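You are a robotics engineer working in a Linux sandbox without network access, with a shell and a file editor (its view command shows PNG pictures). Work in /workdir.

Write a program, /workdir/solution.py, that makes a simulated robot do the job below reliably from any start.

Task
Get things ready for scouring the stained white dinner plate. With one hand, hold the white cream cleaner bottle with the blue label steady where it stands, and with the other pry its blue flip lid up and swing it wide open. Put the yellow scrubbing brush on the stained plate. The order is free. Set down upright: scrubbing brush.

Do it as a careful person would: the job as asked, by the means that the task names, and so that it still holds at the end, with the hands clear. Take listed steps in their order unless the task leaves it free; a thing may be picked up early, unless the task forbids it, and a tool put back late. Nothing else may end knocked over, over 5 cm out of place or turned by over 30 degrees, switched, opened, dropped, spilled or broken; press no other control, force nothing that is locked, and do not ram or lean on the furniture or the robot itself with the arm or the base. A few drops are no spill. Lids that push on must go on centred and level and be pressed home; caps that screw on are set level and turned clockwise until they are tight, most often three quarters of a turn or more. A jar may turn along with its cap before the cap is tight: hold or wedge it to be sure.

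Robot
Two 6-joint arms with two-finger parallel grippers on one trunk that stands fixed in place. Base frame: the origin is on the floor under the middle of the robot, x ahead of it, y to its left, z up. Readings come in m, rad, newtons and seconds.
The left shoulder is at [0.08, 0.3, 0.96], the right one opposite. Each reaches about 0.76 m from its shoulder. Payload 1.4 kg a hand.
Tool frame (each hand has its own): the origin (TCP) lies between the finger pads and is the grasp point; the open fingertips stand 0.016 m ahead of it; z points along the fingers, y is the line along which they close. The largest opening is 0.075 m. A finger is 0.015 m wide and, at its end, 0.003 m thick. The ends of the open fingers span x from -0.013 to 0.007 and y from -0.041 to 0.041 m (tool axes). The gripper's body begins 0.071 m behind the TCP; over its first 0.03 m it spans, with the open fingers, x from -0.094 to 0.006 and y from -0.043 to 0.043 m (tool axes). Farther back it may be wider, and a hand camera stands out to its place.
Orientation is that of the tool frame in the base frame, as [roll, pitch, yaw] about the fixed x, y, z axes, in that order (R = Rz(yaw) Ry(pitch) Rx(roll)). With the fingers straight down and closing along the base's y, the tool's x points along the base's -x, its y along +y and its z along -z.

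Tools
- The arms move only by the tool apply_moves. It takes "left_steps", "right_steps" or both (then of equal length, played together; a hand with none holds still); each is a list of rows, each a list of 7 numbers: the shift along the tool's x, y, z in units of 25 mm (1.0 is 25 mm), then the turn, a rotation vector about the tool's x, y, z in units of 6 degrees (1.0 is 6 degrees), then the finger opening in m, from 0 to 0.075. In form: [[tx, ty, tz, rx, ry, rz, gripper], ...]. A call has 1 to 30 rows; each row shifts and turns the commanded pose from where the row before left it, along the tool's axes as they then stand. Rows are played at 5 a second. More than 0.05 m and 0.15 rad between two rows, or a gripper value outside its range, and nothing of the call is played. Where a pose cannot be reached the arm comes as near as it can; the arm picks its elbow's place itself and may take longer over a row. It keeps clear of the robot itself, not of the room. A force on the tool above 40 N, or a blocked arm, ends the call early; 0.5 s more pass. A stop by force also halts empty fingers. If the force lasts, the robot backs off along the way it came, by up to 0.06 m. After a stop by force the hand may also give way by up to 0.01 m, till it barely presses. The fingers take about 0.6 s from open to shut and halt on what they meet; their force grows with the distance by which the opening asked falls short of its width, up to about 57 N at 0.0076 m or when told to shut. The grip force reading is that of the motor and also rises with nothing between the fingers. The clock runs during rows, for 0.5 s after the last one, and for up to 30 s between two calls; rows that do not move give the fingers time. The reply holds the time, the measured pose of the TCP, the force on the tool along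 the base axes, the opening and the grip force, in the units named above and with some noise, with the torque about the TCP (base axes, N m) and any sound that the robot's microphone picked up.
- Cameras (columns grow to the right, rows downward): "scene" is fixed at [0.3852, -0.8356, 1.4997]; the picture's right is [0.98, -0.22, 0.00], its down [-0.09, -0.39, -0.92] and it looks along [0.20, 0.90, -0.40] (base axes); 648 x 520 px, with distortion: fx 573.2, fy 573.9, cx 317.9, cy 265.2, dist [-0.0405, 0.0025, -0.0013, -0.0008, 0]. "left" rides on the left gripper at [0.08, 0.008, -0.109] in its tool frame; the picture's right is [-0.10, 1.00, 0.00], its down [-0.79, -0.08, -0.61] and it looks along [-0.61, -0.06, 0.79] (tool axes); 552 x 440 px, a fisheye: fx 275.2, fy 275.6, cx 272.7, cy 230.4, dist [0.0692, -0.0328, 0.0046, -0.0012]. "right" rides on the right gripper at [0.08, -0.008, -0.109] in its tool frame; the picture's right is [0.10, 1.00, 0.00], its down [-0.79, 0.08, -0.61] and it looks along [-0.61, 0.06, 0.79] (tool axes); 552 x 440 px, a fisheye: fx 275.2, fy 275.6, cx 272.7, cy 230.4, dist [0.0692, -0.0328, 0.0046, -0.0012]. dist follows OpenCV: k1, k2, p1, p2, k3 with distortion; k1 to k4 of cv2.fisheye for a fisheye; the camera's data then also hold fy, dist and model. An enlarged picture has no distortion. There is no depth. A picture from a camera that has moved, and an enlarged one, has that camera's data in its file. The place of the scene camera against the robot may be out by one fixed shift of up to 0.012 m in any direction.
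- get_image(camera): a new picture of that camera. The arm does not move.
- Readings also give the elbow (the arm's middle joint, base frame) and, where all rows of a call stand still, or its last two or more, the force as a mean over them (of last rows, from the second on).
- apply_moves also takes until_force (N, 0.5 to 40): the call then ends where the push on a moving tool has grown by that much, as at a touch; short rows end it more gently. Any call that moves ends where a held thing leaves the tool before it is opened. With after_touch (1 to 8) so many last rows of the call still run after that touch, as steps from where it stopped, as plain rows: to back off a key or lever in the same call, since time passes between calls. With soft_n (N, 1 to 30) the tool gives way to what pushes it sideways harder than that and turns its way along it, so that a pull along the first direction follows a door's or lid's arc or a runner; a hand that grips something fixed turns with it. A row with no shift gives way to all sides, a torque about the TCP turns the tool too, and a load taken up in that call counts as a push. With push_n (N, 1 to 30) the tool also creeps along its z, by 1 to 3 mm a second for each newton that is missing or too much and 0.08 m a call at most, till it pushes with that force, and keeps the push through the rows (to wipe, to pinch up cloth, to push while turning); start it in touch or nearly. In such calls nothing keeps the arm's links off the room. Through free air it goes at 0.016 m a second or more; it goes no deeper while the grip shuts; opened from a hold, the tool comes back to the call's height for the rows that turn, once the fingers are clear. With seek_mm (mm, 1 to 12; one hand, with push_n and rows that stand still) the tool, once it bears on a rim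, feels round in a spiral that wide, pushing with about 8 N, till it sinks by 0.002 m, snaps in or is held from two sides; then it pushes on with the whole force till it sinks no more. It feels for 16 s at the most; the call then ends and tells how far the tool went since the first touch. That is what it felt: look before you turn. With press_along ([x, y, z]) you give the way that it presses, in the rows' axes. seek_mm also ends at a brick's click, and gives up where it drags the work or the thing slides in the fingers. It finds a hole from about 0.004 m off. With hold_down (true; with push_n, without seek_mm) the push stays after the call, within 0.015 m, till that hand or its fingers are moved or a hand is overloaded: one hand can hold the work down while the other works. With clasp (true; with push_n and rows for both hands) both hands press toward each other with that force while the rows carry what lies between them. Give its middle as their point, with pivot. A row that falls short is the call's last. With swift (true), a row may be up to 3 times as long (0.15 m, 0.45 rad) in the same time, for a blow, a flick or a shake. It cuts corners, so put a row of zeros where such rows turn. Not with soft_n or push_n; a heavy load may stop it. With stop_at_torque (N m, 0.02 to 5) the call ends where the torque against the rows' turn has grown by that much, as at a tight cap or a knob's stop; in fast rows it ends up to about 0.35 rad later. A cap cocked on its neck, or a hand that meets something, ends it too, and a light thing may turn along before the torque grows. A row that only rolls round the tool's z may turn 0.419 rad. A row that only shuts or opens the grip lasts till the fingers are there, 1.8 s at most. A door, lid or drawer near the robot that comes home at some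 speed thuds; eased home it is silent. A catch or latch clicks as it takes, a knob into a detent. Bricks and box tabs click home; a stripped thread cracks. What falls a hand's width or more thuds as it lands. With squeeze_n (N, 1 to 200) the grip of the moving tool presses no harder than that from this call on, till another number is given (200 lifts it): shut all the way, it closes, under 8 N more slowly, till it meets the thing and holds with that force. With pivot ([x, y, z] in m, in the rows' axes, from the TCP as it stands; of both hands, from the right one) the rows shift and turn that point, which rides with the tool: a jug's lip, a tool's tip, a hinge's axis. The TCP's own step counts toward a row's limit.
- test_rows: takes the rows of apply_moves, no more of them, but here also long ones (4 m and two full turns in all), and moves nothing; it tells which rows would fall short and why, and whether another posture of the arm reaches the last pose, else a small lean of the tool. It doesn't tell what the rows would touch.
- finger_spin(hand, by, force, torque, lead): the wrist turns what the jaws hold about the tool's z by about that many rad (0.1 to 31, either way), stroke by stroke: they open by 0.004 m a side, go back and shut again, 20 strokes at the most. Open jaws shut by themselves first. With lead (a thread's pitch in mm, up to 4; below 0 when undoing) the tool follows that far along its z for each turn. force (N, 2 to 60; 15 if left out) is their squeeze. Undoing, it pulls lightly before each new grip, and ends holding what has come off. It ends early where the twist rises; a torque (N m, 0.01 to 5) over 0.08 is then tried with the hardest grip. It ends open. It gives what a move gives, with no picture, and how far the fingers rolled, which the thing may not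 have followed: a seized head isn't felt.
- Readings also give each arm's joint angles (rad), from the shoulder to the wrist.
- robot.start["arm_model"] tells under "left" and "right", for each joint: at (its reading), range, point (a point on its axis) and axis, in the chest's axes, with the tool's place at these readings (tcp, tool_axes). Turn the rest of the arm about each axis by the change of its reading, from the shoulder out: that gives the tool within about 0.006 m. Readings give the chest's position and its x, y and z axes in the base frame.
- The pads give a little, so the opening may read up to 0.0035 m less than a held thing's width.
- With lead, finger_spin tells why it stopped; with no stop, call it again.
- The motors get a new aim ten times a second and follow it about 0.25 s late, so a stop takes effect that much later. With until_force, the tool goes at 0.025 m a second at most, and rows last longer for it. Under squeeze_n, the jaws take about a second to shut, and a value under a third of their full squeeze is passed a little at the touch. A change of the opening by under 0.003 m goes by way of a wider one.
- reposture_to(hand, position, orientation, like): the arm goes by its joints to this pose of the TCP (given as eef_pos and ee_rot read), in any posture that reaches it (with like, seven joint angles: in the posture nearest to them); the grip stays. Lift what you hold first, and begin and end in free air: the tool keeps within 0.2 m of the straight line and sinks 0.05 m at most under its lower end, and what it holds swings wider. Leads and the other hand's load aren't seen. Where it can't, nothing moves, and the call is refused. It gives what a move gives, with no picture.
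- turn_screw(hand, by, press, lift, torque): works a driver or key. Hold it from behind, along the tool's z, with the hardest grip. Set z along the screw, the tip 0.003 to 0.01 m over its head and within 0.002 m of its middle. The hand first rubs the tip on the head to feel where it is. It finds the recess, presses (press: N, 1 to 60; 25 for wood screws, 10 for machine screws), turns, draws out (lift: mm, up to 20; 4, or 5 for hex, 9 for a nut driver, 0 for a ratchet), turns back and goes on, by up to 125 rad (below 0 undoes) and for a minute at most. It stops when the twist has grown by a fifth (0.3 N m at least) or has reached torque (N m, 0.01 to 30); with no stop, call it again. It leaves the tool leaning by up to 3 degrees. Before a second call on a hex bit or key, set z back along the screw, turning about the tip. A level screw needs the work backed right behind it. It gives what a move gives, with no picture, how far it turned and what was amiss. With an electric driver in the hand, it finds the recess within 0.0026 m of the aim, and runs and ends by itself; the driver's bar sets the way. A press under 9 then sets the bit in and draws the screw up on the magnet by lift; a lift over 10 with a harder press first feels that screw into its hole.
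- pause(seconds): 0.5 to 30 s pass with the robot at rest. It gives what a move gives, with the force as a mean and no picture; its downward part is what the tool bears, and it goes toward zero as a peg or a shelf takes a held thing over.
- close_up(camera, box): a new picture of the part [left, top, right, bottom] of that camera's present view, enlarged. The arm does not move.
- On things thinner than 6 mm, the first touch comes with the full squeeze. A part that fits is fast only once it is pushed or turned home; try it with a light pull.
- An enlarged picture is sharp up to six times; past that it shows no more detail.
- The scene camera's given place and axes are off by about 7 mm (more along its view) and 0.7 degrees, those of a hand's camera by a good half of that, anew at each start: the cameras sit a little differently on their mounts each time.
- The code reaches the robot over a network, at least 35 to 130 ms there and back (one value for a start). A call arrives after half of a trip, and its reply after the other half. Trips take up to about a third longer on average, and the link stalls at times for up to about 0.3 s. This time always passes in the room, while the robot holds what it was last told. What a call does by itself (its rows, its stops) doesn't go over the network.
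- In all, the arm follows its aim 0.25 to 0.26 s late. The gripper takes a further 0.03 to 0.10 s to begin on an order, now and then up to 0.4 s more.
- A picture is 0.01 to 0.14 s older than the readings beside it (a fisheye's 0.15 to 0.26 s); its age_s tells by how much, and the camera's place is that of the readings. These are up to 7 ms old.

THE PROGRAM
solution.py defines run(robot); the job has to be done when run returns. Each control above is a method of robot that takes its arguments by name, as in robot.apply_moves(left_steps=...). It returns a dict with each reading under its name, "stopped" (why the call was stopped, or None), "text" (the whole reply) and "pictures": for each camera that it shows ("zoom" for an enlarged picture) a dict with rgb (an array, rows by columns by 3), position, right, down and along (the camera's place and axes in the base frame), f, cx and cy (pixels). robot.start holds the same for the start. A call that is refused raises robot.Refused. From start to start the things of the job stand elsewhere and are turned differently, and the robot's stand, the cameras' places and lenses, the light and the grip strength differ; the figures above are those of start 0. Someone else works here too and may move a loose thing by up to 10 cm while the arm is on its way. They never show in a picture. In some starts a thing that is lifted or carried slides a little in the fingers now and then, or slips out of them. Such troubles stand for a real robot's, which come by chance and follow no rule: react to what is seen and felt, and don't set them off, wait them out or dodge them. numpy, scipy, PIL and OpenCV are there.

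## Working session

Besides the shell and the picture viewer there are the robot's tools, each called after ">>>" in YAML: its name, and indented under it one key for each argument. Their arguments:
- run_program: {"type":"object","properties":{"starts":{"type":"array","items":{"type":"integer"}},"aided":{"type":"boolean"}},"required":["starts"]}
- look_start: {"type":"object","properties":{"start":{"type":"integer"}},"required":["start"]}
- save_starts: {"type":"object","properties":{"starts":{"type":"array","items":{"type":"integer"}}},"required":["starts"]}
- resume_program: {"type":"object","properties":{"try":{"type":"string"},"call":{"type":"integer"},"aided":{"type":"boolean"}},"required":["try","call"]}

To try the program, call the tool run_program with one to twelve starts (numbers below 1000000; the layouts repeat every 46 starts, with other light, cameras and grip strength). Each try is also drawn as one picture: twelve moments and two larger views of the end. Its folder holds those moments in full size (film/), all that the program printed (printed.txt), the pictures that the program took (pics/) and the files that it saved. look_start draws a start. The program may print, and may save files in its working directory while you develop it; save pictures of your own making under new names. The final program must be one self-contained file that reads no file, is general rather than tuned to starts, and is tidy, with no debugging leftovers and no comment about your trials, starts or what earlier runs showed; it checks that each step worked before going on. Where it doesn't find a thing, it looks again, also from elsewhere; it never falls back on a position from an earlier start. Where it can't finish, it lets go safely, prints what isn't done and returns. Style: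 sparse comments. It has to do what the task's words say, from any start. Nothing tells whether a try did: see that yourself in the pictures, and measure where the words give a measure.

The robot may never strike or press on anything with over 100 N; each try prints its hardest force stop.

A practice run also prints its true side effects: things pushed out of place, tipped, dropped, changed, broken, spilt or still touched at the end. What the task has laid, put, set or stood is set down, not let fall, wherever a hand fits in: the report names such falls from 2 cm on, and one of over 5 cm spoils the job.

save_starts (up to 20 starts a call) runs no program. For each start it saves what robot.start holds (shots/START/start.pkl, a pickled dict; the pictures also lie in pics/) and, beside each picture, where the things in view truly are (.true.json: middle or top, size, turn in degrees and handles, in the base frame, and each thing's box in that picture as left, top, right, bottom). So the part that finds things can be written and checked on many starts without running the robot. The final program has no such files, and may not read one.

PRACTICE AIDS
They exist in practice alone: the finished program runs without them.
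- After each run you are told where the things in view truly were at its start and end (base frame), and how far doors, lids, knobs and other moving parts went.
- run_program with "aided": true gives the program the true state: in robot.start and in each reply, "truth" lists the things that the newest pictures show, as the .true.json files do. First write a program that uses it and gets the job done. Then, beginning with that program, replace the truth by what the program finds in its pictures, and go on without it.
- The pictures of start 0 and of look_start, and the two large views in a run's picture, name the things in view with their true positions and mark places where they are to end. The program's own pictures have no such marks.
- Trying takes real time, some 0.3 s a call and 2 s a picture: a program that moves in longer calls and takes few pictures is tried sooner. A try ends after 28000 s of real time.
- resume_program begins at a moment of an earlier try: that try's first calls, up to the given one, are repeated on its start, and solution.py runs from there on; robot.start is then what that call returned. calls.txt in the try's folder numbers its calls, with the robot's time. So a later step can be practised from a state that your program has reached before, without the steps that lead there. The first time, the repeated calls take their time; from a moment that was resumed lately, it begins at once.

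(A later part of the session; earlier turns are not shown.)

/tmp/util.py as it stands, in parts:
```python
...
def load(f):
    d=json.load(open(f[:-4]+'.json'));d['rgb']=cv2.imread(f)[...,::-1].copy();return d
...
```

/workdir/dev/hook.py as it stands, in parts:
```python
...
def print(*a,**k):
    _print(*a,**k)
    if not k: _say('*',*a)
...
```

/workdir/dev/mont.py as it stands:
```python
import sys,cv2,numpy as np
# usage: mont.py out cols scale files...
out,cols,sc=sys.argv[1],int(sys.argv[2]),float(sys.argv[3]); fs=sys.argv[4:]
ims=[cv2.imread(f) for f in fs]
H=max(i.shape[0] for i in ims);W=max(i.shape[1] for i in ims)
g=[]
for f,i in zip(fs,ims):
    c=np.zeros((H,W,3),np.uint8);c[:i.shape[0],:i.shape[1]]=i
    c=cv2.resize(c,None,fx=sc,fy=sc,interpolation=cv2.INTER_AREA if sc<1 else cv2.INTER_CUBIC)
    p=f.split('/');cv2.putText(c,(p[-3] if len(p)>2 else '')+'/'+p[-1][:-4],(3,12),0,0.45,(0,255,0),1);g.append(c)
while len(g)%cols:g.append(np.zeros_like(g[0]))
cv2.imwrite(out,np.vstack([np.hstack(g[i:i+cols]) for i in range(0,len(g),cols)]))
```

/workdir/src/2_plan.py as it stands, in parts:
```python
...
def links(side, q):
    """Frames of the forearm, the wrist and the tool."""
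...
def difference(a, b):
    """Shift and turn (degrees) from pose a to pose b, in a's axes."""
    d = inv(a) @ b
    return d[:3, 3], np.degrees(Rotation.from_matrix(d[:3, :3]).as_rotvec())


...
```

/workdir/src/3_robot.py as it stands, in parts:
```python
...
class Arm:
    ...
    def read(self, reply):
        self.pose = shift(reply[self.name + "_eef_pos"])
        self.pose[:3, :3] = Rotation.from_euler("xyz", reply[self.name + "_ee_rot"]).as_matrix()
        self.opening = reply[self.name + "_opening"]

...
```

```bash
cd /workdir && cat src/3_robot.py
```

```text
# ---------------------------------------------------------------- the robot

class Trouble(Exception):
    """A step did not work."""


class Camera:
    def __init__(self, robot, name):
        self.robot, self.name, self.lens, self.error = robot, name, None, np.zeros(3)

    def view(self, pose, points=None, margin=0.0):
        """The whole picture, or an enlarged one round the points. The pose is that of what carries the camera."""
        error = pose[:3, :3] @ self.error
        if points is None or self.lens is None:
            view = View(self.robot.get_image(camera=self.name)["pictures"][self.name], error)
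            self.lens = view.moved(inv(pose))
            if points is None:
                return view
        box = self.lens.moved(pose).box(points, margin)
        return View(self.robot.close_up(camera=self.name, box=box)["pictures"]["zoom"], error)


class Arm:
    def __init__(self, robot, side):
        self.robot, self.side, self.name = robot, side, "left" if side > 0 else "right"
        self.camera = Camera(robot, self.name)
        self.rest = shift([0.27, 0.3 * side, 1.15]) @ tool(-25 * side, 48)
        self.aside = shift([0.22, 0.52 * side, 1.28]) @ tool(60 * side, -15)
        self.read(robot.start)
        self.aim, self.jaw, self.wide, self.exit = self.pose, OPEN, OPEN, None

    def read(self, reply):
        self.pose = shift(reply[self.name + "_eef_pos"])
        self.pose[:3, :3] = Rotation.from_euler("xyz", reply[self.name + "_ee_rot"]).as_matrix()
        self.opening = reply[self.name + "_opening"]

    def view(self, points=None, margin=0.0):
        return self.camera.view(self.pose, points, margin)

    def solid(self):
        return limbs(self.side, posture(self.side, self.pose)[0], self.opening)

    def play(self, rows, **options):
        for k in range(0, len(rows), 30):
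            reply = self.robot.apply_moves(**{self.name + "_steps": rows[k:k + 30]}, **options)
            self.read(reply)
            if reply["stopped"]:
                self.aim = self.pose
                raise Trouble(f"the {self.name} hand was stopped: {reply['stopped']}")
            if any("out of reach" in key for key in reply):
                self.aim = self.pose
                return

    def move(self, *poses, step=0.012, turn=4.0):
        rows = []
        for goal in (reachable(self.side, T) for T in poses):
            offset, rotation = difference(self.aim, goal)
            n = int(max(norm(offset) / step, norm(rotation) / turn)) + 1
            rows += [[*(offset / n @ spin(rotation, k / n)[:3, :3] / 0.025), *(rotation / n / 6), self.jaw] for k in range(n)]
            self.aim = goal
        self.play(np.array(rows).tolist())

    def jaws(self, opening, squeeze=200):
        self.jaw, self.wide = opening, opening or self.wide
        self.play([[0, 0, 0, 0, 0, 0, opening]] * 3, squeeze_n=squeeze)

    def settle(self, goal):
        """Goes there and shakes off the joints' friction."""
        for _ in range(3):
            goal = reachable(self.side, goal)
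            q = posture(self.side, goal)[0]
            sway = np.outer([1, -0.9, 0.75, -0.6, 0.45, -0.3, 0.15, 0, 0], [0.8, 0.8, -1.1, 1.4, -1.8, 2.2])
            self.move(goal)
            self.move(*links(self.side, q + sway)[2], step=0.04, turn=8)
            self.aim = self.pose
            offset, rotation = difference(self.pose, goal)
            if norm(offset) < 0.002 and norm(rotation) < 1.5:
                return

    def route(self, goal, obstacles):
        return route(self.side, self.aim, reachable(self.side, goal), self.opening, obstacles)

    def travel(self, *poses):
        self.move(*poses, step=0.035, turn=8)

    def lower(self):
        """Goes down till what the hand holds bears on something."""
        for _ in range(14):
            before = self.pose[2, 3]
            self.move(shift(-0.01 * Z) @ self.aim, step=0.005)
            if before - self.pose[2, 3] < 0.005 and self.pose[2, 3] - self.aim[2, 3] > 0.012:
                break
        self.move(shift((self.pose[2, 3] - self.aim[2, 3] - 0.003) * Z) @ self.aim)

    def prepare(self):
        """Rises clear of the counter and checks its camera against its own fingertips."""
        x, y, z = self.pose[:3, 3]
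        self.travel(shift([min(x, 0.27), y, max(z, 0.93)]) @ tool(0, 80), shift([0.26, y, max(z, 1.05)]) @ tool(0, 65),
                    self.rest, shift([0.27, 0.38 * self.side, 1.25]) @ tool(15 * self.side, 10))
        for pose in (self.aside, self.aside @ spin(Y, -20), self.aside @ spin(X, 25 * self.side)):
            self.travel(pose, pose, pose)
            error = mount_error(self.view(apply(self.pose, FINGERTIPS), 0.028).moved(inv(self.pose)))
            if error is not None:
                self.camera.error = error
                break
        self.travel(self.rest)


class Job:
    def __init__(self, robot):
        self.arms = {side: Arm(robot, side) for side in (1, -1)}
        self.scene = Camera(robot, "scene")
        self.known, self.holder = {}, None
        self.set_down, self.lid_touched, self.home, self.failed_pries = False, False, None, 0

    def obstacles(self, side=None, but=None):
        things = [thing.solid(x) for thing, x in self.known.items() if thing is not but]
        return np.vstack(things + ([self.arms[-side].solid()] if side else []))

    # ------------------------------------------------------------ looking

    def lookouts(self):
        """The fixed camera, the hands' cameras, then all again with the arms elsewhere."""
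        yield self.scene, np.eye(4)
        for arm in self.arms.values():
            yield arm.camera, arm.pose
        for arm in self.arms.values():
            arm.exit = 0.0, 0.0
            arm.travel(arm.aside, arm.aside)
            yield self.scene, np.eye(4)
            for heading in (0, -50):
                pose = shift(arm.rest[:3, 3]) @ tool(heading * arm.side, 58)
                arm.travel(arm.rest, pose, pose, pose)
                yield arm.camera, arm.pose
            self.withdraw(arm)

    def find(self, thing):
        best, last = (0.0, None), [self.known[thing]] if thing in self.known else []
        for camera, pose in self.lookouts():
            lean = 1 if camera is self.scene and thing is not BRUSH else 4
            spread = [0.1, 0.1, 0.012 if camera is self.scene else 0.03, lean, lean, 10, 0.2]
            for x in last + candidates(camera.view(pose), thing):
                x = np.r_[x[:6], (last or [x])[0][6:]]
                view = camera.view(pose, thing.corners(x), 0.06)
                found = locate(view, thing, turned(x, thing.yaws), 0.04, spread)
                best = max(best, found, key=lambda item: item[0])
                if best[0] > 0.62:
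                    break
            if best[0] > 0.45:
                break
        for arm in self.arms.values():
            self.withdraw(arm)
        if best[0] <= 0.45:
            raise Trouble(f"the {thing.name} is not to be seen")
        x = best[1]
        if thing is PLATE and camera is self.scene:
            camera.error[2] += COUNTER - x[2]
        if thing is BOTTLE and self.lid_touched:
            x[6] = locate_lid(camera.view(pose, x[:3] + 0.01 * Z, 0.07), x, [x[6], *LID_ANGLES])[1][6]
        leaning = thing is BRUSH and norm(x[3:5]) > 6
        self.known[thing] = x if leaning else np.r_[standing(thing, x, x[5])[:6], x[6:]]

    def drift(self, thing):
        """How far the fixed camera sees a thing moved since it was found."""
        x = self.known[thing]
        arms = np.vstack([arm.solid() for arm in self.arms.values()])
        view = self.scene.view(np.eye(4), thing.corners(x), 0.11).hide(arms, x[:3])
        quality, now = locate(view, thing, turned(x, x[5] + np.array([0, -20, 20])), 0.11, [0.1, 0.1, 0.004, 1, 1, 10, 0.2])
        moved = (now - x)[:3] * [1, 1, 0]
        return moved * (quality > 0.5 and norm(moved) > 0.02)

    def expect(self, thing):
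        if self.drift(thing).any():
            raise Trouble(f"the {thing.name} has been moved")

    def hand_view(self, arm, x, points, margin):
        view = arm.view(points, margin)
        return view if self.holder is None else view.hide(carried(frame(x), self.holder) + [0, 0, 0, 0.004], x[:3])

    def sight(self, arm, thing, x, radius):
        """The thing's parameters as this hand sees them."""
        view = self.hand_view(arm, x, thing.corners(x), radius + 0.01)
        spread = [radius / 2] * 3 + ([4, 4, 5, 0.2] if radius > 0.03 else [1.5, 1.5, 2, 0.2])
        guesses = [x] + [np.r_[x[:3] + d, x[3:]] for d in product((-radius / 4, radius / 4), repeat=3)]
        quality, seen = locate(view, thing, guesses, radius, spread)
        if quality < 0.3:
            raise Trouble(f"the {arm.name} hand does not see the {thing.name} where it was")
        return seen

    def sight_lid(self, arm, x, angles):
        quality, seen = locate_lid(self.hand_view(arm, x, CAP.corners(x), 0.022), x, angles)
        if quality < 0.4:
            raise Trouble(f"the {arm.name} hand does not see the lid")
        self.known[BOTTLE][6] = seen[6]
        return seen

    # ------------------------------------------------------------ coming and going

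    def approach(self, arm, thing, grip, loose=True):
        """Brings the open fingers to a grip, by sight; gives the thing's parameters as this hand sees them."""
        x, arm.exit = self.known[thing], (0.0, 0.0)
        path = arm.route(backed(frame(x) @ grip, STANDOFF, 0.02), self.obstacles(arm.side))
        for leg in (path[:13], path[13:]):
            arm.travel(*leg)
            if loose:
                self.expect(thing)
        x = self.sight(arm, thing, x, 0.05)
        for distance in (0.07, 0.035, 0):
            arm.exit = STANDOFF - distance, 0.02
            arm.settle(backed(frame(x) @ grip, distance))
            if distance:
                x = self.sight(arm, thing, x, 0.015)
        return x

    def withdraw(self, arm):
        if arm.exit is not None:
            distance, rise = arm.exit
            arm.jaws(arm.wide)
            arm.move(backed(arm.aim, distance / 2), backed(arm.aim, distance, rise))
            arm.exit = 0.0, 0.0
            arm.travel(*arm.route(arm.rest, self.obstacles(arm.side)))
            arm.exit = None

    # ------------------------------------------------------------ the brush

    def brush_placed(self):
        brush = self.known[BRUSH]
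        return norm(brush[:2] - self.known[PLATE][:2]) < 0.06 and norm(brush[3:5]) < 15

    def place_brush(self):
        brush, plate = self.known[BRUSH], self.known[PLATE]
        plan = plan_brush(brush, plate, {side: self.obstacles(side, BRUSH) for side in self.arms})
        if plan[0] > 40:
            raise Trouble("the brush or the plate is out of reach")
        _, side, grip, goal = plan
        arm, self.set_down = self.arms[side], False
        arm.jaws(0.06)
        seen = self.approach(arm, BRUSH, grip)
        arm.exit = 0.02, 0.07
        arm.jaws(0)
        if not 0.018 < arm.opening < 0.034:
            raise Trouble("the fingers missed the brush's handle")
        try:
            start = shift(0.046 * Z) @ arm.aim
            end = goal @ inv(frame(brush)) @ start
            end[:3, 3] = (goal @ grip)[:3, 3] + (seen[2] - brush[2] + 0.035) * Z
            path = links(side, np.linspace(*posture(side, np.stack([start, end]))[0], 8))[2]
            path[:, 2, 3] = np.linspace(start[2, 3], end[2, 3], 8)
            arm.move(*path, step=0.02)
            arm.settle(arm.aim)
            drift = self.drift(PLATE) if norm(goal[:2, 3] - plate[:2]) < 0.06 else np.zeros(3)
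            x = parameters(arm.pose @ inv(grip))
            view = self.scene.view(np.eye(4), BRUSH.corners(x), 0.06)
            quality, found = locate(view, BRUSH, [x], 0.05, [0.02, 0.02, 0.02, 5, 5, 6])
            miss = goal[:3, 3] + drift - (found if quality > 0.5 else x)[:3]
            arm.settle(shift(miss * [1, 1, 0]) @ arm.aim)
        finally:
            if arm.opening > 0.012:
                arm.lower()
            x = parameters(arm.pose @ inv(grip))
            self.known[BRUSH] = standing(BRUSH, x, x[5])
        self.set_down = True

    # ------------------------------------------------------------ the bottle

    def lid_open(self):
        return self.known[BOTTLE][6] > 120

    def grasp_bottle(self, arm, grip):
        arm.jaws(OPEN)
        seen = self.sight(arm, BOTTLE, self.approach(arm, BOTTLE, grip), 0.01)
        arm.settle(frame(seen) @ grip)
        arm.jaws(0, 40)
        if not 0.03 < arm.opening < 0.072:
            raise Trouble("the fingers missed the bottle")
        return seen

    def slide_bottle(self, goal):
        bottle, obstacles = self.known[BOTTLE], self.obstacles(but=BOTTLE)
        side = min(self.arms, key=lambda side: norm(bottle[:3] - trunk(side)))
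        cost = grip_costs(side, bottle, obstacles) + grip_costs(side, np.r_[goal[:3], bottle[3:]], obstacles)
        if cost.min() > 40:
            raise Trouble("the bottle is out of reach")
        arm = self.arms[side]
        self.grasp_bottle(arm, GRIPS[cost.argmin()])
        held, end = arm.aim, arm.pose[:3, 3] + (goal - bottle)[:3]
        for _ in range(4):
            arm.move(shift((end - arm.pose[:3, 3]) * [0.9, 0.9, 0]) @ arm.aim, step=0.005)
        held[:2, 3] = arm.pose[:2, 3]
        arm.move(held)
        self.known[BOTTLE] = np.r_[goal[:3], bottle[3:]]

    def open_lid(self):
        bottle, obstacles = self.known[BOTTLE], self.obstacles(but=BOTTLE)
        _, side, grip = plan_hold(bottle, obstacles)
        if side is None:
            goal = nearest_reachable(bottle, obstacles)
            if goal is None:
                raise Trouble("the bottle is out of reach of one hand")
            self.home = bottle if self.home is None else self.home
            return self.slide_bottle(goal)
        holder, opener = self.arms[side], self.arms[-side]
        seen = self.grasp_bottle(holder, grip)
        holder.move(shift(-0.015 * Z) @ holder.aim)
        self.holder = carried(inv(frame(seen)), holder.solid())
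        try:
            self.swing_lid(opener)
        finally:
            self.holder = None
            self.withdraw(opener)
            holder.move(shift(0.015 * Z) @ holder.aim)

    def swing_lid(self, arm):
        """Pinches the lid by its sides and turns it about its hinge, stroke by stroke, as far as the wrist allows."""
        def stroke(x):
            _, heading, tilt, turn = plan_stroke(arm.side, x, self.obstacles(but=BOTTLE), carried(frame(x), self.holder))
            return heading, tilt, turn

        heading, tilt, turn = stroke(self.known[BOTTLE])
        arm.jaws(0.06)
        x = self.approach(arm, BOTTLE, pinches(self.known[BOTTLE][6], heading, tilt), loose=False)
        x, idle = self.sight_lid(arm, x, LID_ANGLES if self.lid_touched else [0]), 0
        while x[6] < 138 and idle < 4:
            height = PRY_HEIGHTS[self.failed_pries % len(PRY_HEIGHTS)]
            for _ in range(4):
                pinch = frame(x) @ pinches(x[6], heading, tilt, height)
                if norm(difference(arm.pose, pinch)[0]) < (0.0015 if x[6] < 15 else 0.003):
                    break
                arm.settle(pinch)
                x = self.sight_lid(arm, x, [x[6]])
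            before, self.lid_touched = x[6], True
            arm.jaws(0, 200 if before < 15 else 20)
            turn = min(turn, 146 - before) if arm.opening > 0.028 else 0
            arm.move(*(frame(x) @ CAP.swing(np.linspace(0, turn, 13)[1:]) @ inv(frame(x)) @ arm.aim))
            arm.jaws(0.06)
            x[6] = before + 0.95 * turn
            x = self.sight_lid(arm, x, before + np.linspace(0, turn + 8, 7) if turn else LID_ANGLES)
            idle += x[6] < before + 5
            self.failed_pries += x[6] < 6
            heading, tilt, turn = stroke(x)

    # ------------------------------------------------------------ the whole

    def survey(self):
        for thing in (PLATE, BOTTLE, BRUSH):
            self.find(thing)

    def bottle_home(self):
        return self.home is None or norm(self.known[BOTTLE][:2] - self.home[:2]) < 0.028

    def attempt(self, step):
        """Runs a step and brings both hands back; tells whether it met no trouble."""
        fine = True
        for action in [step] + [lambda arm=arm: self.withdraw(arm) for arm in self.arms.values()] * 2:
            try:
                action()
            except (Trouble, self.scene.robot.Refused) as trouble:
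                print(trouble)
                fine = False
        return fine

    def work(self):
        goals = ((lambda: self.brush_placed() and self.set_down, self.place_brush, 7),
                 (self.lid_open, self.open_lid, 5),
                 (self.bottle_home, lambda: self.slide_bottle(self.home), 2))
        tries = [0] * len(goals)
        while self.attempt(self.survey) or self.attempt(self.survey):
            due = [k for k, (done, _, limit) in enumerate(goals) if tries[k] < limit and not done()]
            if not due:
                return True
            tries[due[0]] += 1
            self.attempt(goals[due[0]][1])
        return False


LID_ANGLES = range(0, 151, 10)
PRY_HEIGHTS = 0.0025, 0.0045, 0.001, 0.006


def run(robot):
    job = Job(robot)
    for arm in job.arms.values():
        job.attempt(arm.prepare)
    if not job.work():
        print("Not done: the things could not all be found, so the job is unfinished or unchecked.")
        return
    if not job.brush_placed():
        print("Not done: the brush does not stand on the plate.")
    if not job.lid_open():
        print("Not done: the bottle's lid is not wide open.")
    if not job.bottle_home():
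        print("Not done: the bottle is not back in its place.")
```

```bash
cd /workdir && ls runs/032_start27 runs/032_start27/film && cat runs/032_start27/dbg.txt | cut -c1-220 | head -90; cat dev/hook*.py 2>/dev/null | head -120; ls dev
```

```text
runs/032_start27:
calls.txt
dbg.txt
film
film.png
fit01.jpg
fit01.pkl
fit02.jpg
fit02.pkl
fit03.jpg
fit03.pkl
fit04.jpg
fit04.pkl
fit05.jpg
fit05.pkl
fit06.jpg
fit06.pkl
fit07.jpg
fit07.pkl
fit08.jpg
fit08.pkl
fit09.jpg
fit09.pkl
fit10.jpg
fit10.pkl
fit100.jpg
fit100.pkl
fit101.jpg
fit101.pkl
fit102.jpg
fit102.pkl
fit103.jpg
fit103.pkl
fit104.jpg
fit104.pkl
fit105.jpg
fit105.pkl
fit106.jpg
fit106.pkl
fit107.jpg
fit107.pkl
fit108.jpg
fit108.pkl
fit11.jpg
fit11.pkl
fit12.jpg
fit12.pkl
fit13.jpg
fit13.pkl
fit14.jpg
fit14.pkl
fit15.jpg
fit15.pkl
fit16.jpg
fit16.pkl
fit17.jpg
fit17.pkl
fit18.jpg
fit18.pkl
fit19.jpg
fit19.pkl
fit20.jpg
fit20.pkl
fit21.jpg
fit21.pkl
fit22.jpg
fit22.pkl
fit23.jpg
fit23.pkl
fit24.jpg
fit24.pkl
fit25.jpg
fit25.pkl
fit26.jpg
fit26.pkl
fit27.jpg
fit27.pkl
fit28.jpg
fit28.pkl
fit29.jpg
fit29.pkl
fit30.jpg
fit30.pkl
fit31.jpg
fit31.pkl
fit32.jpg
fit32.pkl
fit33.jpg
fit33.pkl
fit34.jpg
fit34.pkl
fit35.jpg
fit35.pkl
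fit36.jpg
fit36.pkl
fit37.jpg
fit37.pkl
fit38.jpg
fit38.pkl
fit39.jpg
fit39.pkl
fit40.jpg
fit40.pkl
fit41.jpg
fit41.pkl
fit42.jpg
fit42.pkl
fit43.jpg
fit43.pkl
fit44.jpg
fit44.pkl
fit45.jpg
fit45.pkl
fit46.jpg
fit46.pkl
fit47.jpg
fit47.pkl
fit48.jpg
fit48.pkl
fit49.jpg
fit49.pkl
fit50.jpg
fit50.pkl
fit51.jpg
fit51.pkl
fit52.jpg
fit52.pkl
fit53.jpg
fit53.pkl
fit54.jpg
fit54.pkl
fit55.jpg
fit55.pkl
fit56.jpg
fit56.pkl
fit57.jpg
fit57.pkl
fit58.jpg
fit58.pkl
fit59.jpg
fit59.pkl
fit60.jpg
fit60.pkl
fit61.jpg
fit61.pkl
fit62.jpg
fit62.pkl
fit63.jpg
fit63.pkl
fit64.jpg
fit64.pkl
fit65.jpg
fit65.pkl
fit66.jpg
fit66.pkl
fit67.jpg
fit67.pkl
fit68.jpg
fit68.pkl
fit69.jpg
fit69.pkl
fit70.jpg
fit70.pkl
fit71.jpg
fit71.pkl
fit72.jpg
fit72.pkl
fit73.jpg
fit73.pkl
fit74.jpg
fit74.pkl
fit75.jpg
fit75.pkl
fit76.jpg
fit76.pkl
fit77.jpg
fit77.pkl
fit78.jpg
fit78.pkl
fit79.jpg
fit79.pkl
fit80.jpg
fit80.pkl
fit81.jpg
fit81.pkl
fit82.jpg
fit82.pkl
fit83.jpg
fit83.pkl
fit84.jpg
fit84.pkl
fit85.jpg
fit85.pkl
fit86.jpg
fit86.pkl
fit87.jpg
fit87.pkl
fit88.jpg
fit88.pkl
fit89.jpg
fit89.pkl
fit90.jpg
fit90.pkl
fit91.jpg
fit91.pkl
fit92.jpg
fit92.pkl
fit93.jpg
fit93.pkl
fit94.jpg
fit94.pkl
fit95.jpg
fit95.pkl
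fit96.jpg
fit96.pkl
fit97.jpg
fit97.pkl
fit98.jpg
fit98.pkl
fit99.jpg
fit99.pkl
pics
printed.txt
q.pkl
solution.py

runs/032_start27/film:
00_0s.png
01_57s.png
02_86s.png
03_94s.png
04_157s.png
05_221s.png
06_298s.png
07_361s.png
08_474s.png
09_526s.png
10_579s.png
11_582s.png
  mount left [-5.9  3.2  2.9]
  mount right [-0.8  3.7  2.5]
fit01 c12 Plate q0.97 [797 -73 900|-0.5 0.2 0.7] true [803 -82 900|0.0 0.0 86.0] S 0.04
fit02 c14 Bottle q0.79 [624 283 1100|0.5 0.2 298.9|0] true [632 268 1106|0.0 0.0 -62.0|-0] S 0.04
fit03 c16 Brush q0.96 [565 -38 901|-0.5 0.3 267.8] true [573 -41 900|0.0 0.0 -93.0] S 0.04
plan brush 5.5 -1 h176 t20 r-12 [759 -85 911|0.0 0.0 -162.9]
fit04 c19 Brush q0.97 [565 -37 901|-0.2 0.2 267.9] true [573 -41 900|0.0 0.0 -93.0] S 0.11
fit05 c21 Brush q0.43 [592 -5 899|0.4 0.3 263.0] true [609 6 900|0.0 0.0 -94.0] S 0.11
fit06 c22 Brush q0.92 [592 -12 899|0.2 1.2 267.2] true [612 8 900|0.0 0.0 -94.0] H 0.05
  settle right 2 [-1.2 -1.1  0.1] [ 0.1 -0.1  0.2]
fit07 c27 Brush q0.85 [615 15 897|-0.5 1.0 267.3] true [614 12 900|0.0 0.0 -94.0] H 0.015
fit08 c30 Brush q0.78 [617 15 898|-0.5 0.7 267.0] true [614 12 900|0.0 0.0 -94.0] H 0.015
  c33 jaws right (0,) 0.0261 [ 1.  -0.3  0.2] [ 0. -0. -0.]
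  settle right 3 [ 2.8 -0.2  0.1] [-0.1  0.4  0. ]
fit09 c41 Plate q0.93 [881 -147 899|-0.4 0.2 -18.2] true [886 -158 900|0.0 0.0 82.0] S 0.11
fit10 c42 Brush q0.81 [739 -80 946|1.0 0.4 -162.4] true [747 -84 942|2.0 0.0 -164.0] S 0.05
  settle right 2 [ 29.8  10.1 -70.1] [ 0.  -0.1 -0.1]
  lower 4 [-4.5 -1.   2. ] [ 0.3 -1.6 -0.1] 0.0261
fit11 c55 Plate q0.22 [821 -126 911|0.6 0.1 2.8] true [886 -158 900|0.0 0.0 82.0] S 0.04
fit12 c56 Plate q0.82 [881 -147 899|-0.5 0.2 -0.5] true [886 -158 900|0.0 0.0 82.0] S 0.04
fit13 c58 Bottle q0.79 [624 283 1101|0.6 0.2 299.2|0] true [632 268 1106|0.0 0.0 -62.0|-0] S 0.04
fit14 c60 Brush q0.95 [783 -168 921|-2.9 11.7 198.2] true [797 -173 904|11.0 0.0 -163.0] S 0.04
plan brush inf
* the brush or the plate is out of reach
fit15 c62 Plate q0.83 [881 -147 900|-0.5 0.2 -0.4] true [886 -158 900|0.0 0.0 82.0] S 0.04
fit16 c64 Bottle q0.79 [624 282 1102|0.6 0.2 299.2|0] true [632 268 1106|0.0 0.0 -62.0|-0] S 0.04
fit17 c66 Brush q0.96 [783 -168 921|-3.0 11.7 198.2] true [797 -173 904|11.0 0.0 -163.0] S 0.04
plan brush inf
* the brush or the plate is out of reach
fit18 c68 Plate q0.83 [881 -147 900|-0.5 0.2 -0.2] true [886 -158 900|0.0 0.0 82.0] S 0.04
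fit19 c70 Bottle q0.79 [624 282 1102|0.6 0.2 299.2|0] true [632 268 1106|0.0 0.0 -62.0|-0] S 0.04
fit20 c72 Brush q0.96 [783 -168 921|-2.9 11.7 198.2] true [797 -173 904|11.0 0.0 -163.0] S 0.04
plan brush inf
* the brush or the plate is out of reach
fit21 c74 Plate q0.83 [881 -147 900|-0.5 0.2 -0.2] true [886 -158 900|0.0 0.0 82.0] S 0.04
fit22 c76 Bottle q0.79 [624 282 1101|0.6 0.2 299.2|0] true [632 268 1106|0.0 0.0 -62.0|-0] S 0.04
fit23 c78 Brush q0.95 [783 -168 921|-2.9 11.7 198.2] true [797 -173 904|11.0 0.0 -163.0] S 0.04
plan brush inf
* the brush or the plate is out of reach
fit24 c80 Plate q0.83 [881 -147 900|-0.5 0.2 -0.3] true [886 -158 900|0.0 0.0 82.0] S 0.04
fit25 c82 Bottle q0.79 [624 282 1101|0.6 0.2 299.2|0] true [632 268 1106|0.0 0.0 -62.0|-0] S 0.04
fit26 c84 Brush q0.96 [783 -168 921|-2.9 11.7 198.2] true [797 -173 904|11.0 0.0 -163.0] S 0.04
plan brush inf
* the brush or the plate is out of reach
fit27 c86 Plate q0.83 [881 -147 900|-0.5 0.2 -0.3] true [886 -158 900|0.0 0.0 82.0] S 0.04
fit28 c88 Bottle q0.79 [624 283 1101|0.6 0.2 299.2|0] true [632 268 1106|0.0 0.0 -62.0|-0] S 0.04
fit29 c90 Brush q0.96 [783 -168 921|-2.9 11.7 198.2] true [797 -173 904|11.0 0.0 -163.0] S 0.04
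plan brush inf
* the brush or the plate is out of reach
fit30 c92 Plate q0.83 [881 -147 900|-0.5 0.2 -0.2] true [886 -158 900|0.0 0.0 82.0] S 0.04
fit31 c94 Bottle q0.79 [624 283 1102|0.6 0.2 299.2|0] true [632 268 1106|0.0 0.0 -62.0|-0] S 0.04
fit32 c96 Brush q0.96 [783 -168 921|-2.9 11.7 198.2] true [797 -173 904|11.0 0.0 -163.0] S 0.04
plan hold 30.0
plan hold 30.0
plan hold 30.0
plan hold 15.8 -1 h108 t-26 r0 z-34
fit33 c99 Bottle q0.79 [624 282 1102|0.8 0.2 299.2|0] true [632 268 1106|0.0 0.0 -62.0|-0] S 0.11
fit34 c101 Bottle q0.79 [623 282 1102|0.8 0.1 299.2|0] true [632 268 1106|0.0 0.0 -62.0|-0] S 0.11
fit35 c102 Bottle q0.80 [633 263 1111|1.6 -0.5 299.6|0] true [632 268 1106|0.0 0.0 -62.0|-0] H 0.05
  settle left 2 [-0.8 -0.  -1.1] [-0.2  0.1  0.1]
fit36 c107 Bottle q0.77 [632 266 1112|1.1 -0.7 299.6|0] true [632 268 1106|0.0 0.0 -62.0|-0] H 0.015
  settle left 3 [-2.2 -0.  -1.7] [-0.   0.1  0.2]
fit37 c114 Bottle q0.76 [632 266 1112|1.1 -0.7 299.4|0] true [632 268 1106|0.0 0.0 -62.0|-0] H 0.015
  settle left 2 [ 0.7  0.9 -0.8] [-0.1 -0.1 -0. ]
fit38 c119 Bottle q0.58 [630 268 1112|0.3 -1.1 299.1|0] true [632 268 1106|0.0 0.0 -62.0|-0] H 0.01
  c122 jaws left (0, 40) 0.0452 [ 1.2 -0.4 -0.7] [ 0.1  0.2 -0.4]
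fit39 c132 Plate q0.83 [881 -147 900|-0.5 0.2 -0.2] true [886 -158 900|0.0 0.0 82.0] S 0.04
fit40 c134 Bottle q0.80 [599 259 1102|0.7 0.2 300.5|0] true [607 245 1106|0.0 0.0 -60.0|-0] S 0.04
fit41 c136 Brush q0.95 [783 -168 921|-2.9 11.7 198.2] true [797 -173 904|11.0 0.0 -163.0] S 0.04
plan hold 24.4 -1 h108 t-26 r0 z-34
fit42 c139 Bottle q0.61 [598 254 1105|0.1 0.4 300.9|0] true [607 245 1106|0.0 0.0 -60.0|-0] S 0.11
fit43 c141 Bottle q0.81 [599 259 1102|0.9 0.2 300.7|0] true [607 245 1106|0.0 0.0 -60.0|-0] S 0.11
fit44 c142 Bottle q0.77 [622 246 1099|-2.5 2.7 299.4|0] true [607 245 1106|0.0 0.0 -60.0|-0] H 0.05
  settle right 2 [-0.4  0.2  1.5] [-0.2 -0.1 -0. ]
fit45 c147 Bottle q0.79 [620 247 1101|-2.1 1.7 299.2|0] true [607 245 1106|0.0 0.0 -60.0|-0] H 0.015
fit46 c150 Bottle q0.58 [622 247 1102|-2.0 1.8 299.2|0] true [607 245 1106|0.0 0.0 -60.0|-0] H 0.015
  settle right 3 [-5.6  0.3 -5.1] [-0.3 -0.5 -0. ]
fit47 c157 Bottle q0.46 [623 246 1106|-1.5 1.5 299.1|0] true [607 245 1106|0.0 0.0 -60.0|-0] H 0.01
  c160 jaws right (0, 40) 0.038 [-9.4  0.8  2.2] [ 0.  -1.5 -0.2]
fit48 c165 Bottle q0.76 [614 244 1114|-0.4 -2.2 300.3|0] true [607 245 1106|0.0 0.0 -61.0|-0] H 0.05
fit49 c168 Bottle q0.82 [612 246 1114|-1.4 -1.5 298.2|0] true [607 245 1106|0.0 0.0 -61.0|-0] H 0.015
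  settle left 3 [-2.9  0.9 -1.2] [-0.1 -0.2  0.1]
fit50 c175 Bottle q0.87 [611 247 1113|-1.2 -1.2 298.6|0] true [607 245 1106|0.0 0.0 -61.0|-0] H 0.015
  settle left 2 [ 1.4 -0.5 -0.3] [0.2 0.4 0.1]
fit51 c180 Cap q0.87 [606 245 1111|0.4 0.1 298.6|0] true [607 245 1106|0.0 0.0 -61.0|-0] H 
  settle left 3 [-0.4 -0.1  0.3] [ 0.1 -0.1  0. ]
fit52 c187 Cap q0.85 [607 245 1112|0.4 -1.2 298.5|-0] true [607 245 1106|0.0 0.0 -61.0|-0] H 
  c188 jaws left (0, 200) 0.0389 [-0.1  0.1 -0. ] [ 0.  -0.1 -0. ]
fit53 c191 Cap q0.00 [607 245 1112|0.4 -1.2 298.5|21] true [606 246 1106|0.0 0.0 -60.0|22] H 
* the left hand does not see the lid


import pickle as _pk, time as _tm
_S=dict(truth={},n=0,calls=0,log=open('dbg.txt','w'))
def _say(*a): print(*a,file=_S['log'],flush=True)
def _tx(thing):
    T=_S['truth']
    if thing.name in('bottle','lid'):
        t=T.get('cream cleaner');l=T.get('cream cleaner flip lid',{})
        return None if t is None else np.array([*t['centre'][:2],t['centre'][2]+0.1025,t['tilt'],0,t['yaw'],l.get('now',0)])
    t=T.get('scrubbing brush' if thing.name=='brush' else 'dinner plate')
    return None if t is None else np.array([*t['centre'][:2],t['foot_top_z'][0],t['tilt'],0,t['yaw']])
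def _f(x): return '-' if x is None else '[%.0f %.0f %.0f|%.1f %.1f %.1f'%(*x[:3]*1000,*x[3:6])+('|%.0f]'%x[6] if len(x)>6 else ']')
_locate=locate
def locate(view,thing,guesses,radius,spread):
    q,x=_locate(view,thing,guesses,radius,spread)
    if thing is not CAP: _log(view,thing,guesses,radius,spread,q,x)
    return q,x
_ll=locate_lid
def locate_lid(view,x0,angles):
    q,x=_ll(view,x0,angles);_log(view,CAP,[x0],list(angles),None,q,x);return q,x
def _log(view,thing,guesses,radius,spread,q,x):
    _S['n']+=1
    im=view.rgb.astype(np.uint8).copy();im[...,1]=np.where(view.clear<.5,np.minimum(im[...,1],215)+40,im[...,1]);S=Silhouette(view,thing,x);i,j,sh,n=S.outline(thing.grain);P=thing.placed(x,S.vertices)
    for u in view.project(P[i]*(1-sh)+P[j]*sh): cv2.circle(im,(int(u[0]*16),int(u[1]*16)),20,(255,0,0),-1,cv2.LINE_AA,4)
    cv2.imwrite('fit%02d.jpg'%_S['n'],im[...,::-1])
    v=copy.copy(view);v.rgb=v.rgb.round().astype(np.uint8);v.clear=v.clear.astype(np.uint8)
    _pk.dump((v.__dict__,type(thing).__name__,guesses,radius,spread,q,x,_tx(thing)),open('fit%02d.pkl'%_S['n'],'wb'))
    _say('fit%02d c%d'%(_S['n'],_S['calls']),type(thing).__name__,'q%.2f'%q,_f(x),'true',_f(_tx(thing)),'S' if norm(view.pos-_S['scene'])<0.05 else 'H',radius if thing is not CAP else '')
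class _Spy:
    def __init__(s,r): s._r=r;s.start=r.start;_S['scene']=np.array(r.start['pictures']['scene']['position']);s.Refused=r.Refused
    def __getattr__(s,k):
        def f(**a):
            r=getattr(s._r,k)(**a);_S['calls']+=1
            for t in r.get('truth',[]): _S['truth'][t['name']]=t
            if r.get('stopped') or any('reach' in n for n in r) or 'sound' in r['text'].lower(): _say('c%d'%_S['calls'],k,r['stopped'],[l[:150] for l in r['text'].split('\n') if 'reach' in l or 'sound' in l.lower()])
            return r
        return f
def _wrap(cls,name,fn):
    old=getattr(cls,name)
    def new(s,*a,**k):
        c=_S['calls'];out=old(s,*a,**k);fn(s,c,a,out);return out
    setattr(cls,name,new)
def _err(s,T): o,r=difference(T,s.pose);return f'{(o*1000).round(1)} {r.round(1)}'
_wrap(Arm,'settle',lambda s,c,a,o:_say('  settle',s.name,(_S['calls']-c)//2,_err(s,a[0])) if _S['calls']-c>2 or _VERBOSE else 0)
_wrap(Arm,'jaws',lambda s,c,a,o:_say('  c%d jaws'%_S['calls'],s.name,a,s.opening,_err(s,s.aim)) if a[0]==0 or _VERBOSE else 0)
_wrap(Arm,'lower',lambda s,c,a,o:_say('  lower',_S['calls']-c,_err(s,s.aim),s.opening))
_wrap(Arm,'prepare',lambda s,c,a,o:_say('  mount',s.name,(s.camera.error*1000).round(1)))
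_Q=[]
def _ql(s,c,a,o): _Q.append((len(a),posture(s.side,s.aim)[0],posture(s.side,s.pose)[0],s.jaw));_pk.dump(_Q,open('q.pkl','wb'))
_wrap(Arm,'move',_ql)
def _ht(G): return 'h%.0f t%.0f r%.0f'%(azimuth(G[:3,2]),np.degrees(np.arcsin(-G[2,2])),np.degrees(np.arcsin(G[2,1])))
_pb,_ph=plan_brush,plan_hold
def plan_brush(*a):
    p=_pb(*a);_say('plan brush %.1f'%p[0],*((p[1],_ht(p[2]),_f(parameters(p[3]))) if len(p)>1 else ()));return p
def plan_hold(*a):
    p=_ph(*a);_say('plan hold %.1f'%p[0],*((p[1],_ht(p[2]),'z%.0f'%(p[2][2,3]*1000)) if p[1] else ()));return p
_print=print
def print(*a,**k):
    _print(*a,**k)
    if not k: _say('*',*a)
_run=run
def run(robot):
    _run(_Spy(robot))
base.py
botfit.py
brushfit.py
build.sh
capdim.py
data.py
exp.py
fits.sh
hook.py
kin.py
last.sh
lay.py
lidlog.py
m.png
mont.py
reach.py
refit.py
sheet0.png
sheet1.png
sheet2.png
sheet3.png
sheet4.png
sheet5.png
sheet6.png
sheet7.png
showlog.py
sum.py
summ.py
t1.py
t10.py
t11.py
t12.py
t13.py
t14.py
t15.py
t16.py
t17.py
t18.py
t2.py
t3.py
t4.py
t5.py
t6.py
t7.py
t8.py
t9.py
util.py
v2.py
vis.py
```

```bash
cd /workdir && sed -n 1,60p runs/032_start27/calls.txt | cut -c1-160; cat runs/032_start27/printed.txt | head -20; ls runs/032_start27/pics | head -50
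```

```text
1 4.0 s apply_moves
2 6.3 s apply_moves
3 6.4 s get_image
4 6.4 s close_up
5 9.6 s apply_moves
6 13.6 s apply_moves
7 15.9 s apply_moves
8 16.0 s get_image
9 16.0 s close_up
10 19.2 s apply_moves
11 19.3 s get_image
12 19.5 s close_up
13 19.6 s get_image
14 20.2 s close_up
15 20.5 s get_image
16 21.1 s close_up
17 22.6 s apply_moves
18 25.9 s apply_moves
19 26.0 s close_up
20 28.0 s apply_moves
21 28.1 s close_up
22 28.2 s close_up
23 30.1 s apply_moves
24 32.4 s apply_moves
25 33.2 s apply_moves
26 35.6 s apply_moves
27 35.6 s close_up
28 37.5 s apply_moves
29 39.9 s apply_moves
30 39.9 s close_up
31 41.2 s apply_moves
32 43.7 s apply_moves
33 45.2 s apply_moves
34 50.6 s apply_moves
35 51.3 s apply_moves
36 53.7 s apply_moves
37 54.7 s apply_moves
38 57.0 s apply_moves
39 57.8 s apply_moves
40 60.1 s apply_moves
41 60.2 s close_up
42 60.3 s close_up
43 62.7 s apply_moves
44 65.1 s apply_moves
45 66.2 s apply_moves
46 68.5 s apply_moves
47 69.9 s apply_moves
48 70.8 s apply_moves
49 72.0 s apply_moves
50 72.8 s apply_moves
51 75.0 s apply_moves
52 77.1 s apply_moves
53 81.9 s apply_moves
54 82.0 s get_image
55 82.2 s close_up
56 82.3 s close_up
57 82.4 s get_image
58 82.9 s close_up
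59 83.2 s get_image
60 83.6 s close_up
the brush or the plate is out of reach
the brush or the plate is out of reach
the brush or the plate is out of reach
the brush or the plate is out of reach
the brush or the plate is out of reach
the brush or the plate is out of reach
the left hand does not see the lid
the left hand does not see the lid
the left hand does not see the lid
Not done: the brush does not stand on the plate.
000_left.json
000_left.png
000_right.json
000_right.png
000_scene.json
000_scene.png
004_left.json
004_left.png
005_zoom.json
005_zoom.png
010_right.json
010_right.png
011_zoom.json
011_zoom.png
014_scene.json
014_scene.png
015_zoom.json
015_zoom.png
016_scene.json
016_scene.png
017_zoom.json
017_zoom.png
018_scene.json
018_scene.png
019_zoom.json
019_zoom.png
023_zoom.json
023_zoom.png
025_zoom.json
025_zoom.png
026_zoom.json
026_zoom.png
032_zoom.json
032_zoom.png
036_zoom.json
036_zoom.png
050_zoom.json
050_zoom.png
051_zoom.json
051_zoom.png
067_scene.json
067_scene.png
068_zoom.json
068_zoom.png
069_zoom.json
069_zoom.png
070_scene.json
070_scene.png
071_zoom.json
071_zoom.png
```

View /workdir/runs/032_start27/film.png

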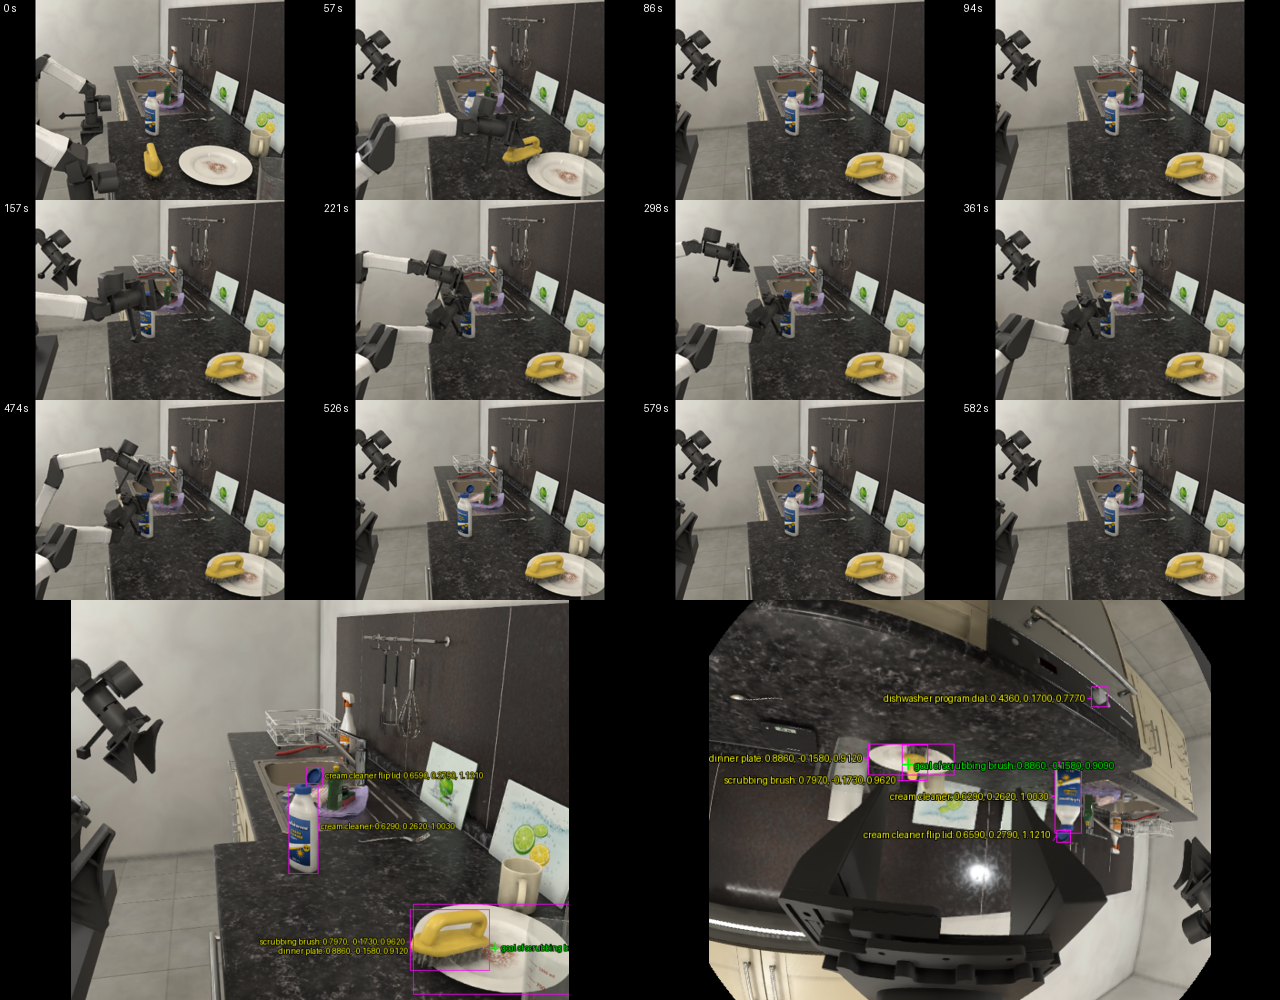

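```bash
cd /workdir && R=runs/032_start27 && python dev/mont.py dev/m.png 3 0.7 $R/pics/023_zoom.png $R/pics/025_zoom.png $R/pics/026_zoom.png $R/pics/032_zoom.png $R/pics/036_zoom.png $R/pics/050_zoom.png
```

```text
(no output)
```

View /workdir/dev/m.png

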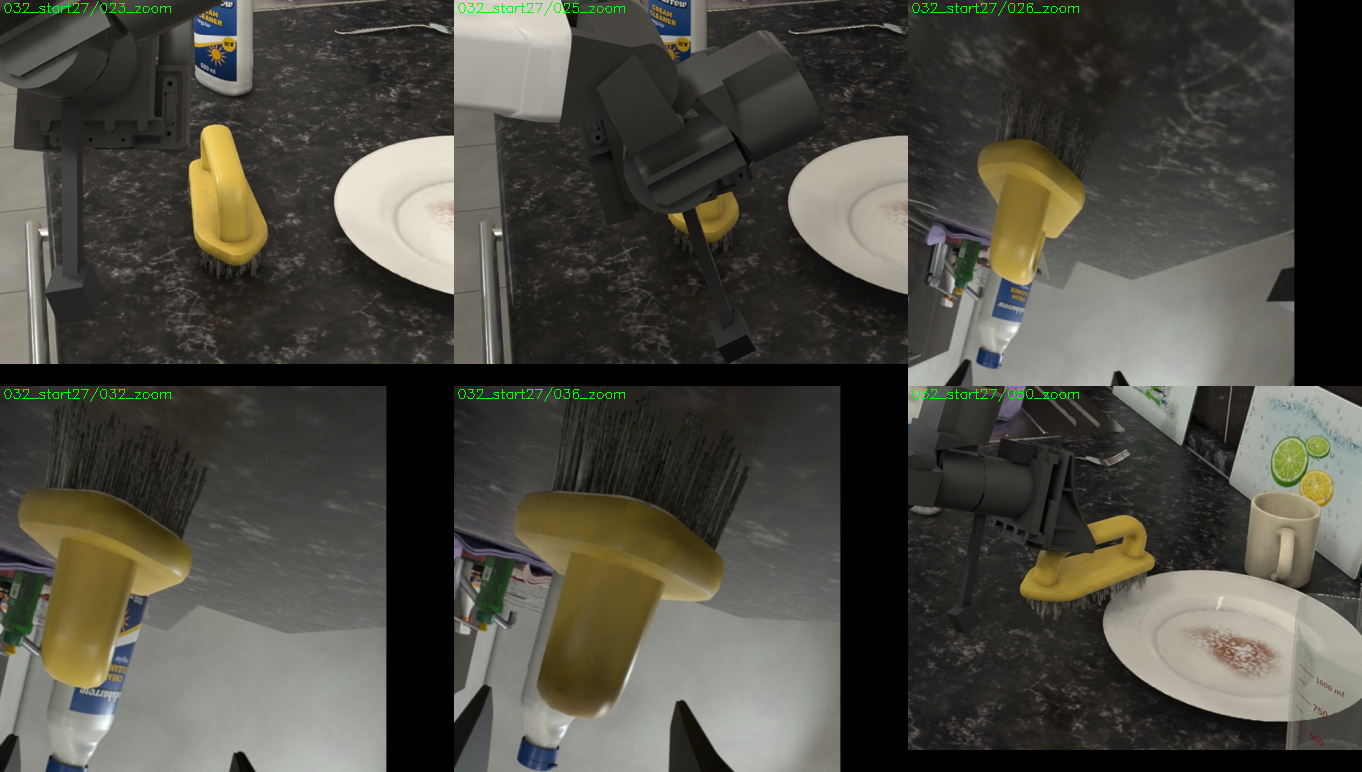

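```bash
cd /workdir && cat dev/build.sh && cat > dev/t19.py <<'EOF'
import sys,pickle,glob,re,numpy as np
sys.path.insert(0,'/workdir')
exec(open('src/1_vision.py').read()+open('src/2_plan.py').read())
for d in sorted(glob.glob('runs/03[0-2]_start*')):
    try: Q=pickle.load(open(d+'/q.pkl','rb'))
    except Exception as e: continue
    for k,(n,qa,qp,jaw) in enumerate(Q):
        if n==8 and jaw==0:
            A=links(1,qa)[2];P=links(1,qp)[2];P0=links(1,Q[k-1][2])[2]
            o,r=difference(A,P)
            print(d,'aim-rise %.0f pose-rise %.0f'%((A[2,3]-P0[2,3])*1e3,(P[2,3]-P0[2,3])*1e3),(qp-qa).round(1),r.round(1))
EOF
python dev/t19.py
```

```text
cd /workdir; cat src/[0-9]*.py > solution.py
if [ "$1" != final ]; then cat dev/hook.py >> solution.py; echo "_VERBOSE=${1:-0}" >> solution.py; [ -n "$2" ] && cat $2 >> solution.py; fi; python -c "import ast;ast.parse(open('solution.py').read())"
runs/030_start1 aim-rise 48 pose-rise 33 [ 0.1  0.8  0.   1.5  0.3 -0.3] [-0.4  2.3 -0.3]
runs/030_start10 aim-rise 49 pose-rise 47 [-0.2 -0.4 -0.   1.9  0.3 -0.1] [-1.1  1.   0.1]
runs/030_start12 aim-rise 48 pose-rise 47 [-0.2 -1.3  2.  -0.   0.4 -0.5] [-0.2  0.7 -0.4]
runs/030_start16 aim-rise 37 pose-rise 26 [ 0.1  1.2  0.2  0.8 -0.6  0. ] [1.5 1.6 0.4]
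runs/030_start16 aim-rise 46 pose-rise 40 [ 0.1 -0.3  0.8  1.1  0.1  0.3] [-0.1  1.6  0.3]
runs/030_start21 aim-rise 48 pose-rise 42 [ 0.2  0.3 -0.6  2.   0.3 -0.2] [-1.2  1.4 -0.1]
runs/030_start29 aim-rise 49 pose-rise 44 [ 0.3 -0.4  0.9  1.  -0.5  0.6] [0.3 1.5 0.4]
runs/030_start4 aim-rise 48 pose-rise 39 [ 0.2  0.5 -0.3  1.8  0.4 -0.1] [-0.7  1.9 -0.3]
runs/030_start8 aim-rise 46 pose-rise 39 [-0.1 -0.4  1.1  1.2  0.2 -0.3] [-0.   2.  -0.2]
runs/031_start25 aim-rise 45 pose-rise 34 [-0.4  0.1  0.1  2.6  0.7 -0.3] [-2.1  1.8  0.1]
runs/031_start33 aim-rise 47 pose-rise 38 [ 0.3 -0.5  1.1  1.7 -0.7  0.3] [1.5 1.9 0.4]
runs/031_start38 aim-rise 49 pose-rise 42 [-0.1  0.4 -0.8  2.4  0.4 -0.4] [ 0.8  1.8 -0.8]
runs/031_start40 aim-rise 44 pose-rise 34 [ 0.3 -0.   1.1  0.8  0.2 -0.1] [-0.4  1.9 -0.2]
runs/032_start27 aim-rise 44 pose-rise 30 [ 0.4 -0.   1.1  1.7  0.7  0.5] [-1.5  2.5  0.1]
runs/032_start29 aim-rise 46 pose-rise 40 [ 0.1 -0.7  1.5  0.7 -0.3  0.3] [0.3 1.5 0.2]
runs/032_start33 aim-rise 44 pose-rise 35 [ 0.2 -0.9  2.3  0.6 -0.9  0.4] [1.5 1.4 0.5]
runs/032_start40 aim-rise 44 pose-rise 33 [ 0.3 -0.9  3.1 -0.4 -0.1 -0.1] [-0.1  1.7 -0.3]
runs/032_start7 aim-rise 37 pose-rise 24 [ 0.2  0.4  1.2 -0.2 -1.1  0.6] [0.7 1.3 1.4]
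runs/032_start7 aim-rise 48 pose-rise 41 [ 0.1 -0.3  0.8  1.1 -0.1  0.5] [0.1 1.7 0.6]
runs/032_start8 aim-rise 47 pose-rise 44 [-0.3 -1.3  2.   0.9  0.8 -0.4] [-0.5  1.6 -0.2]
```

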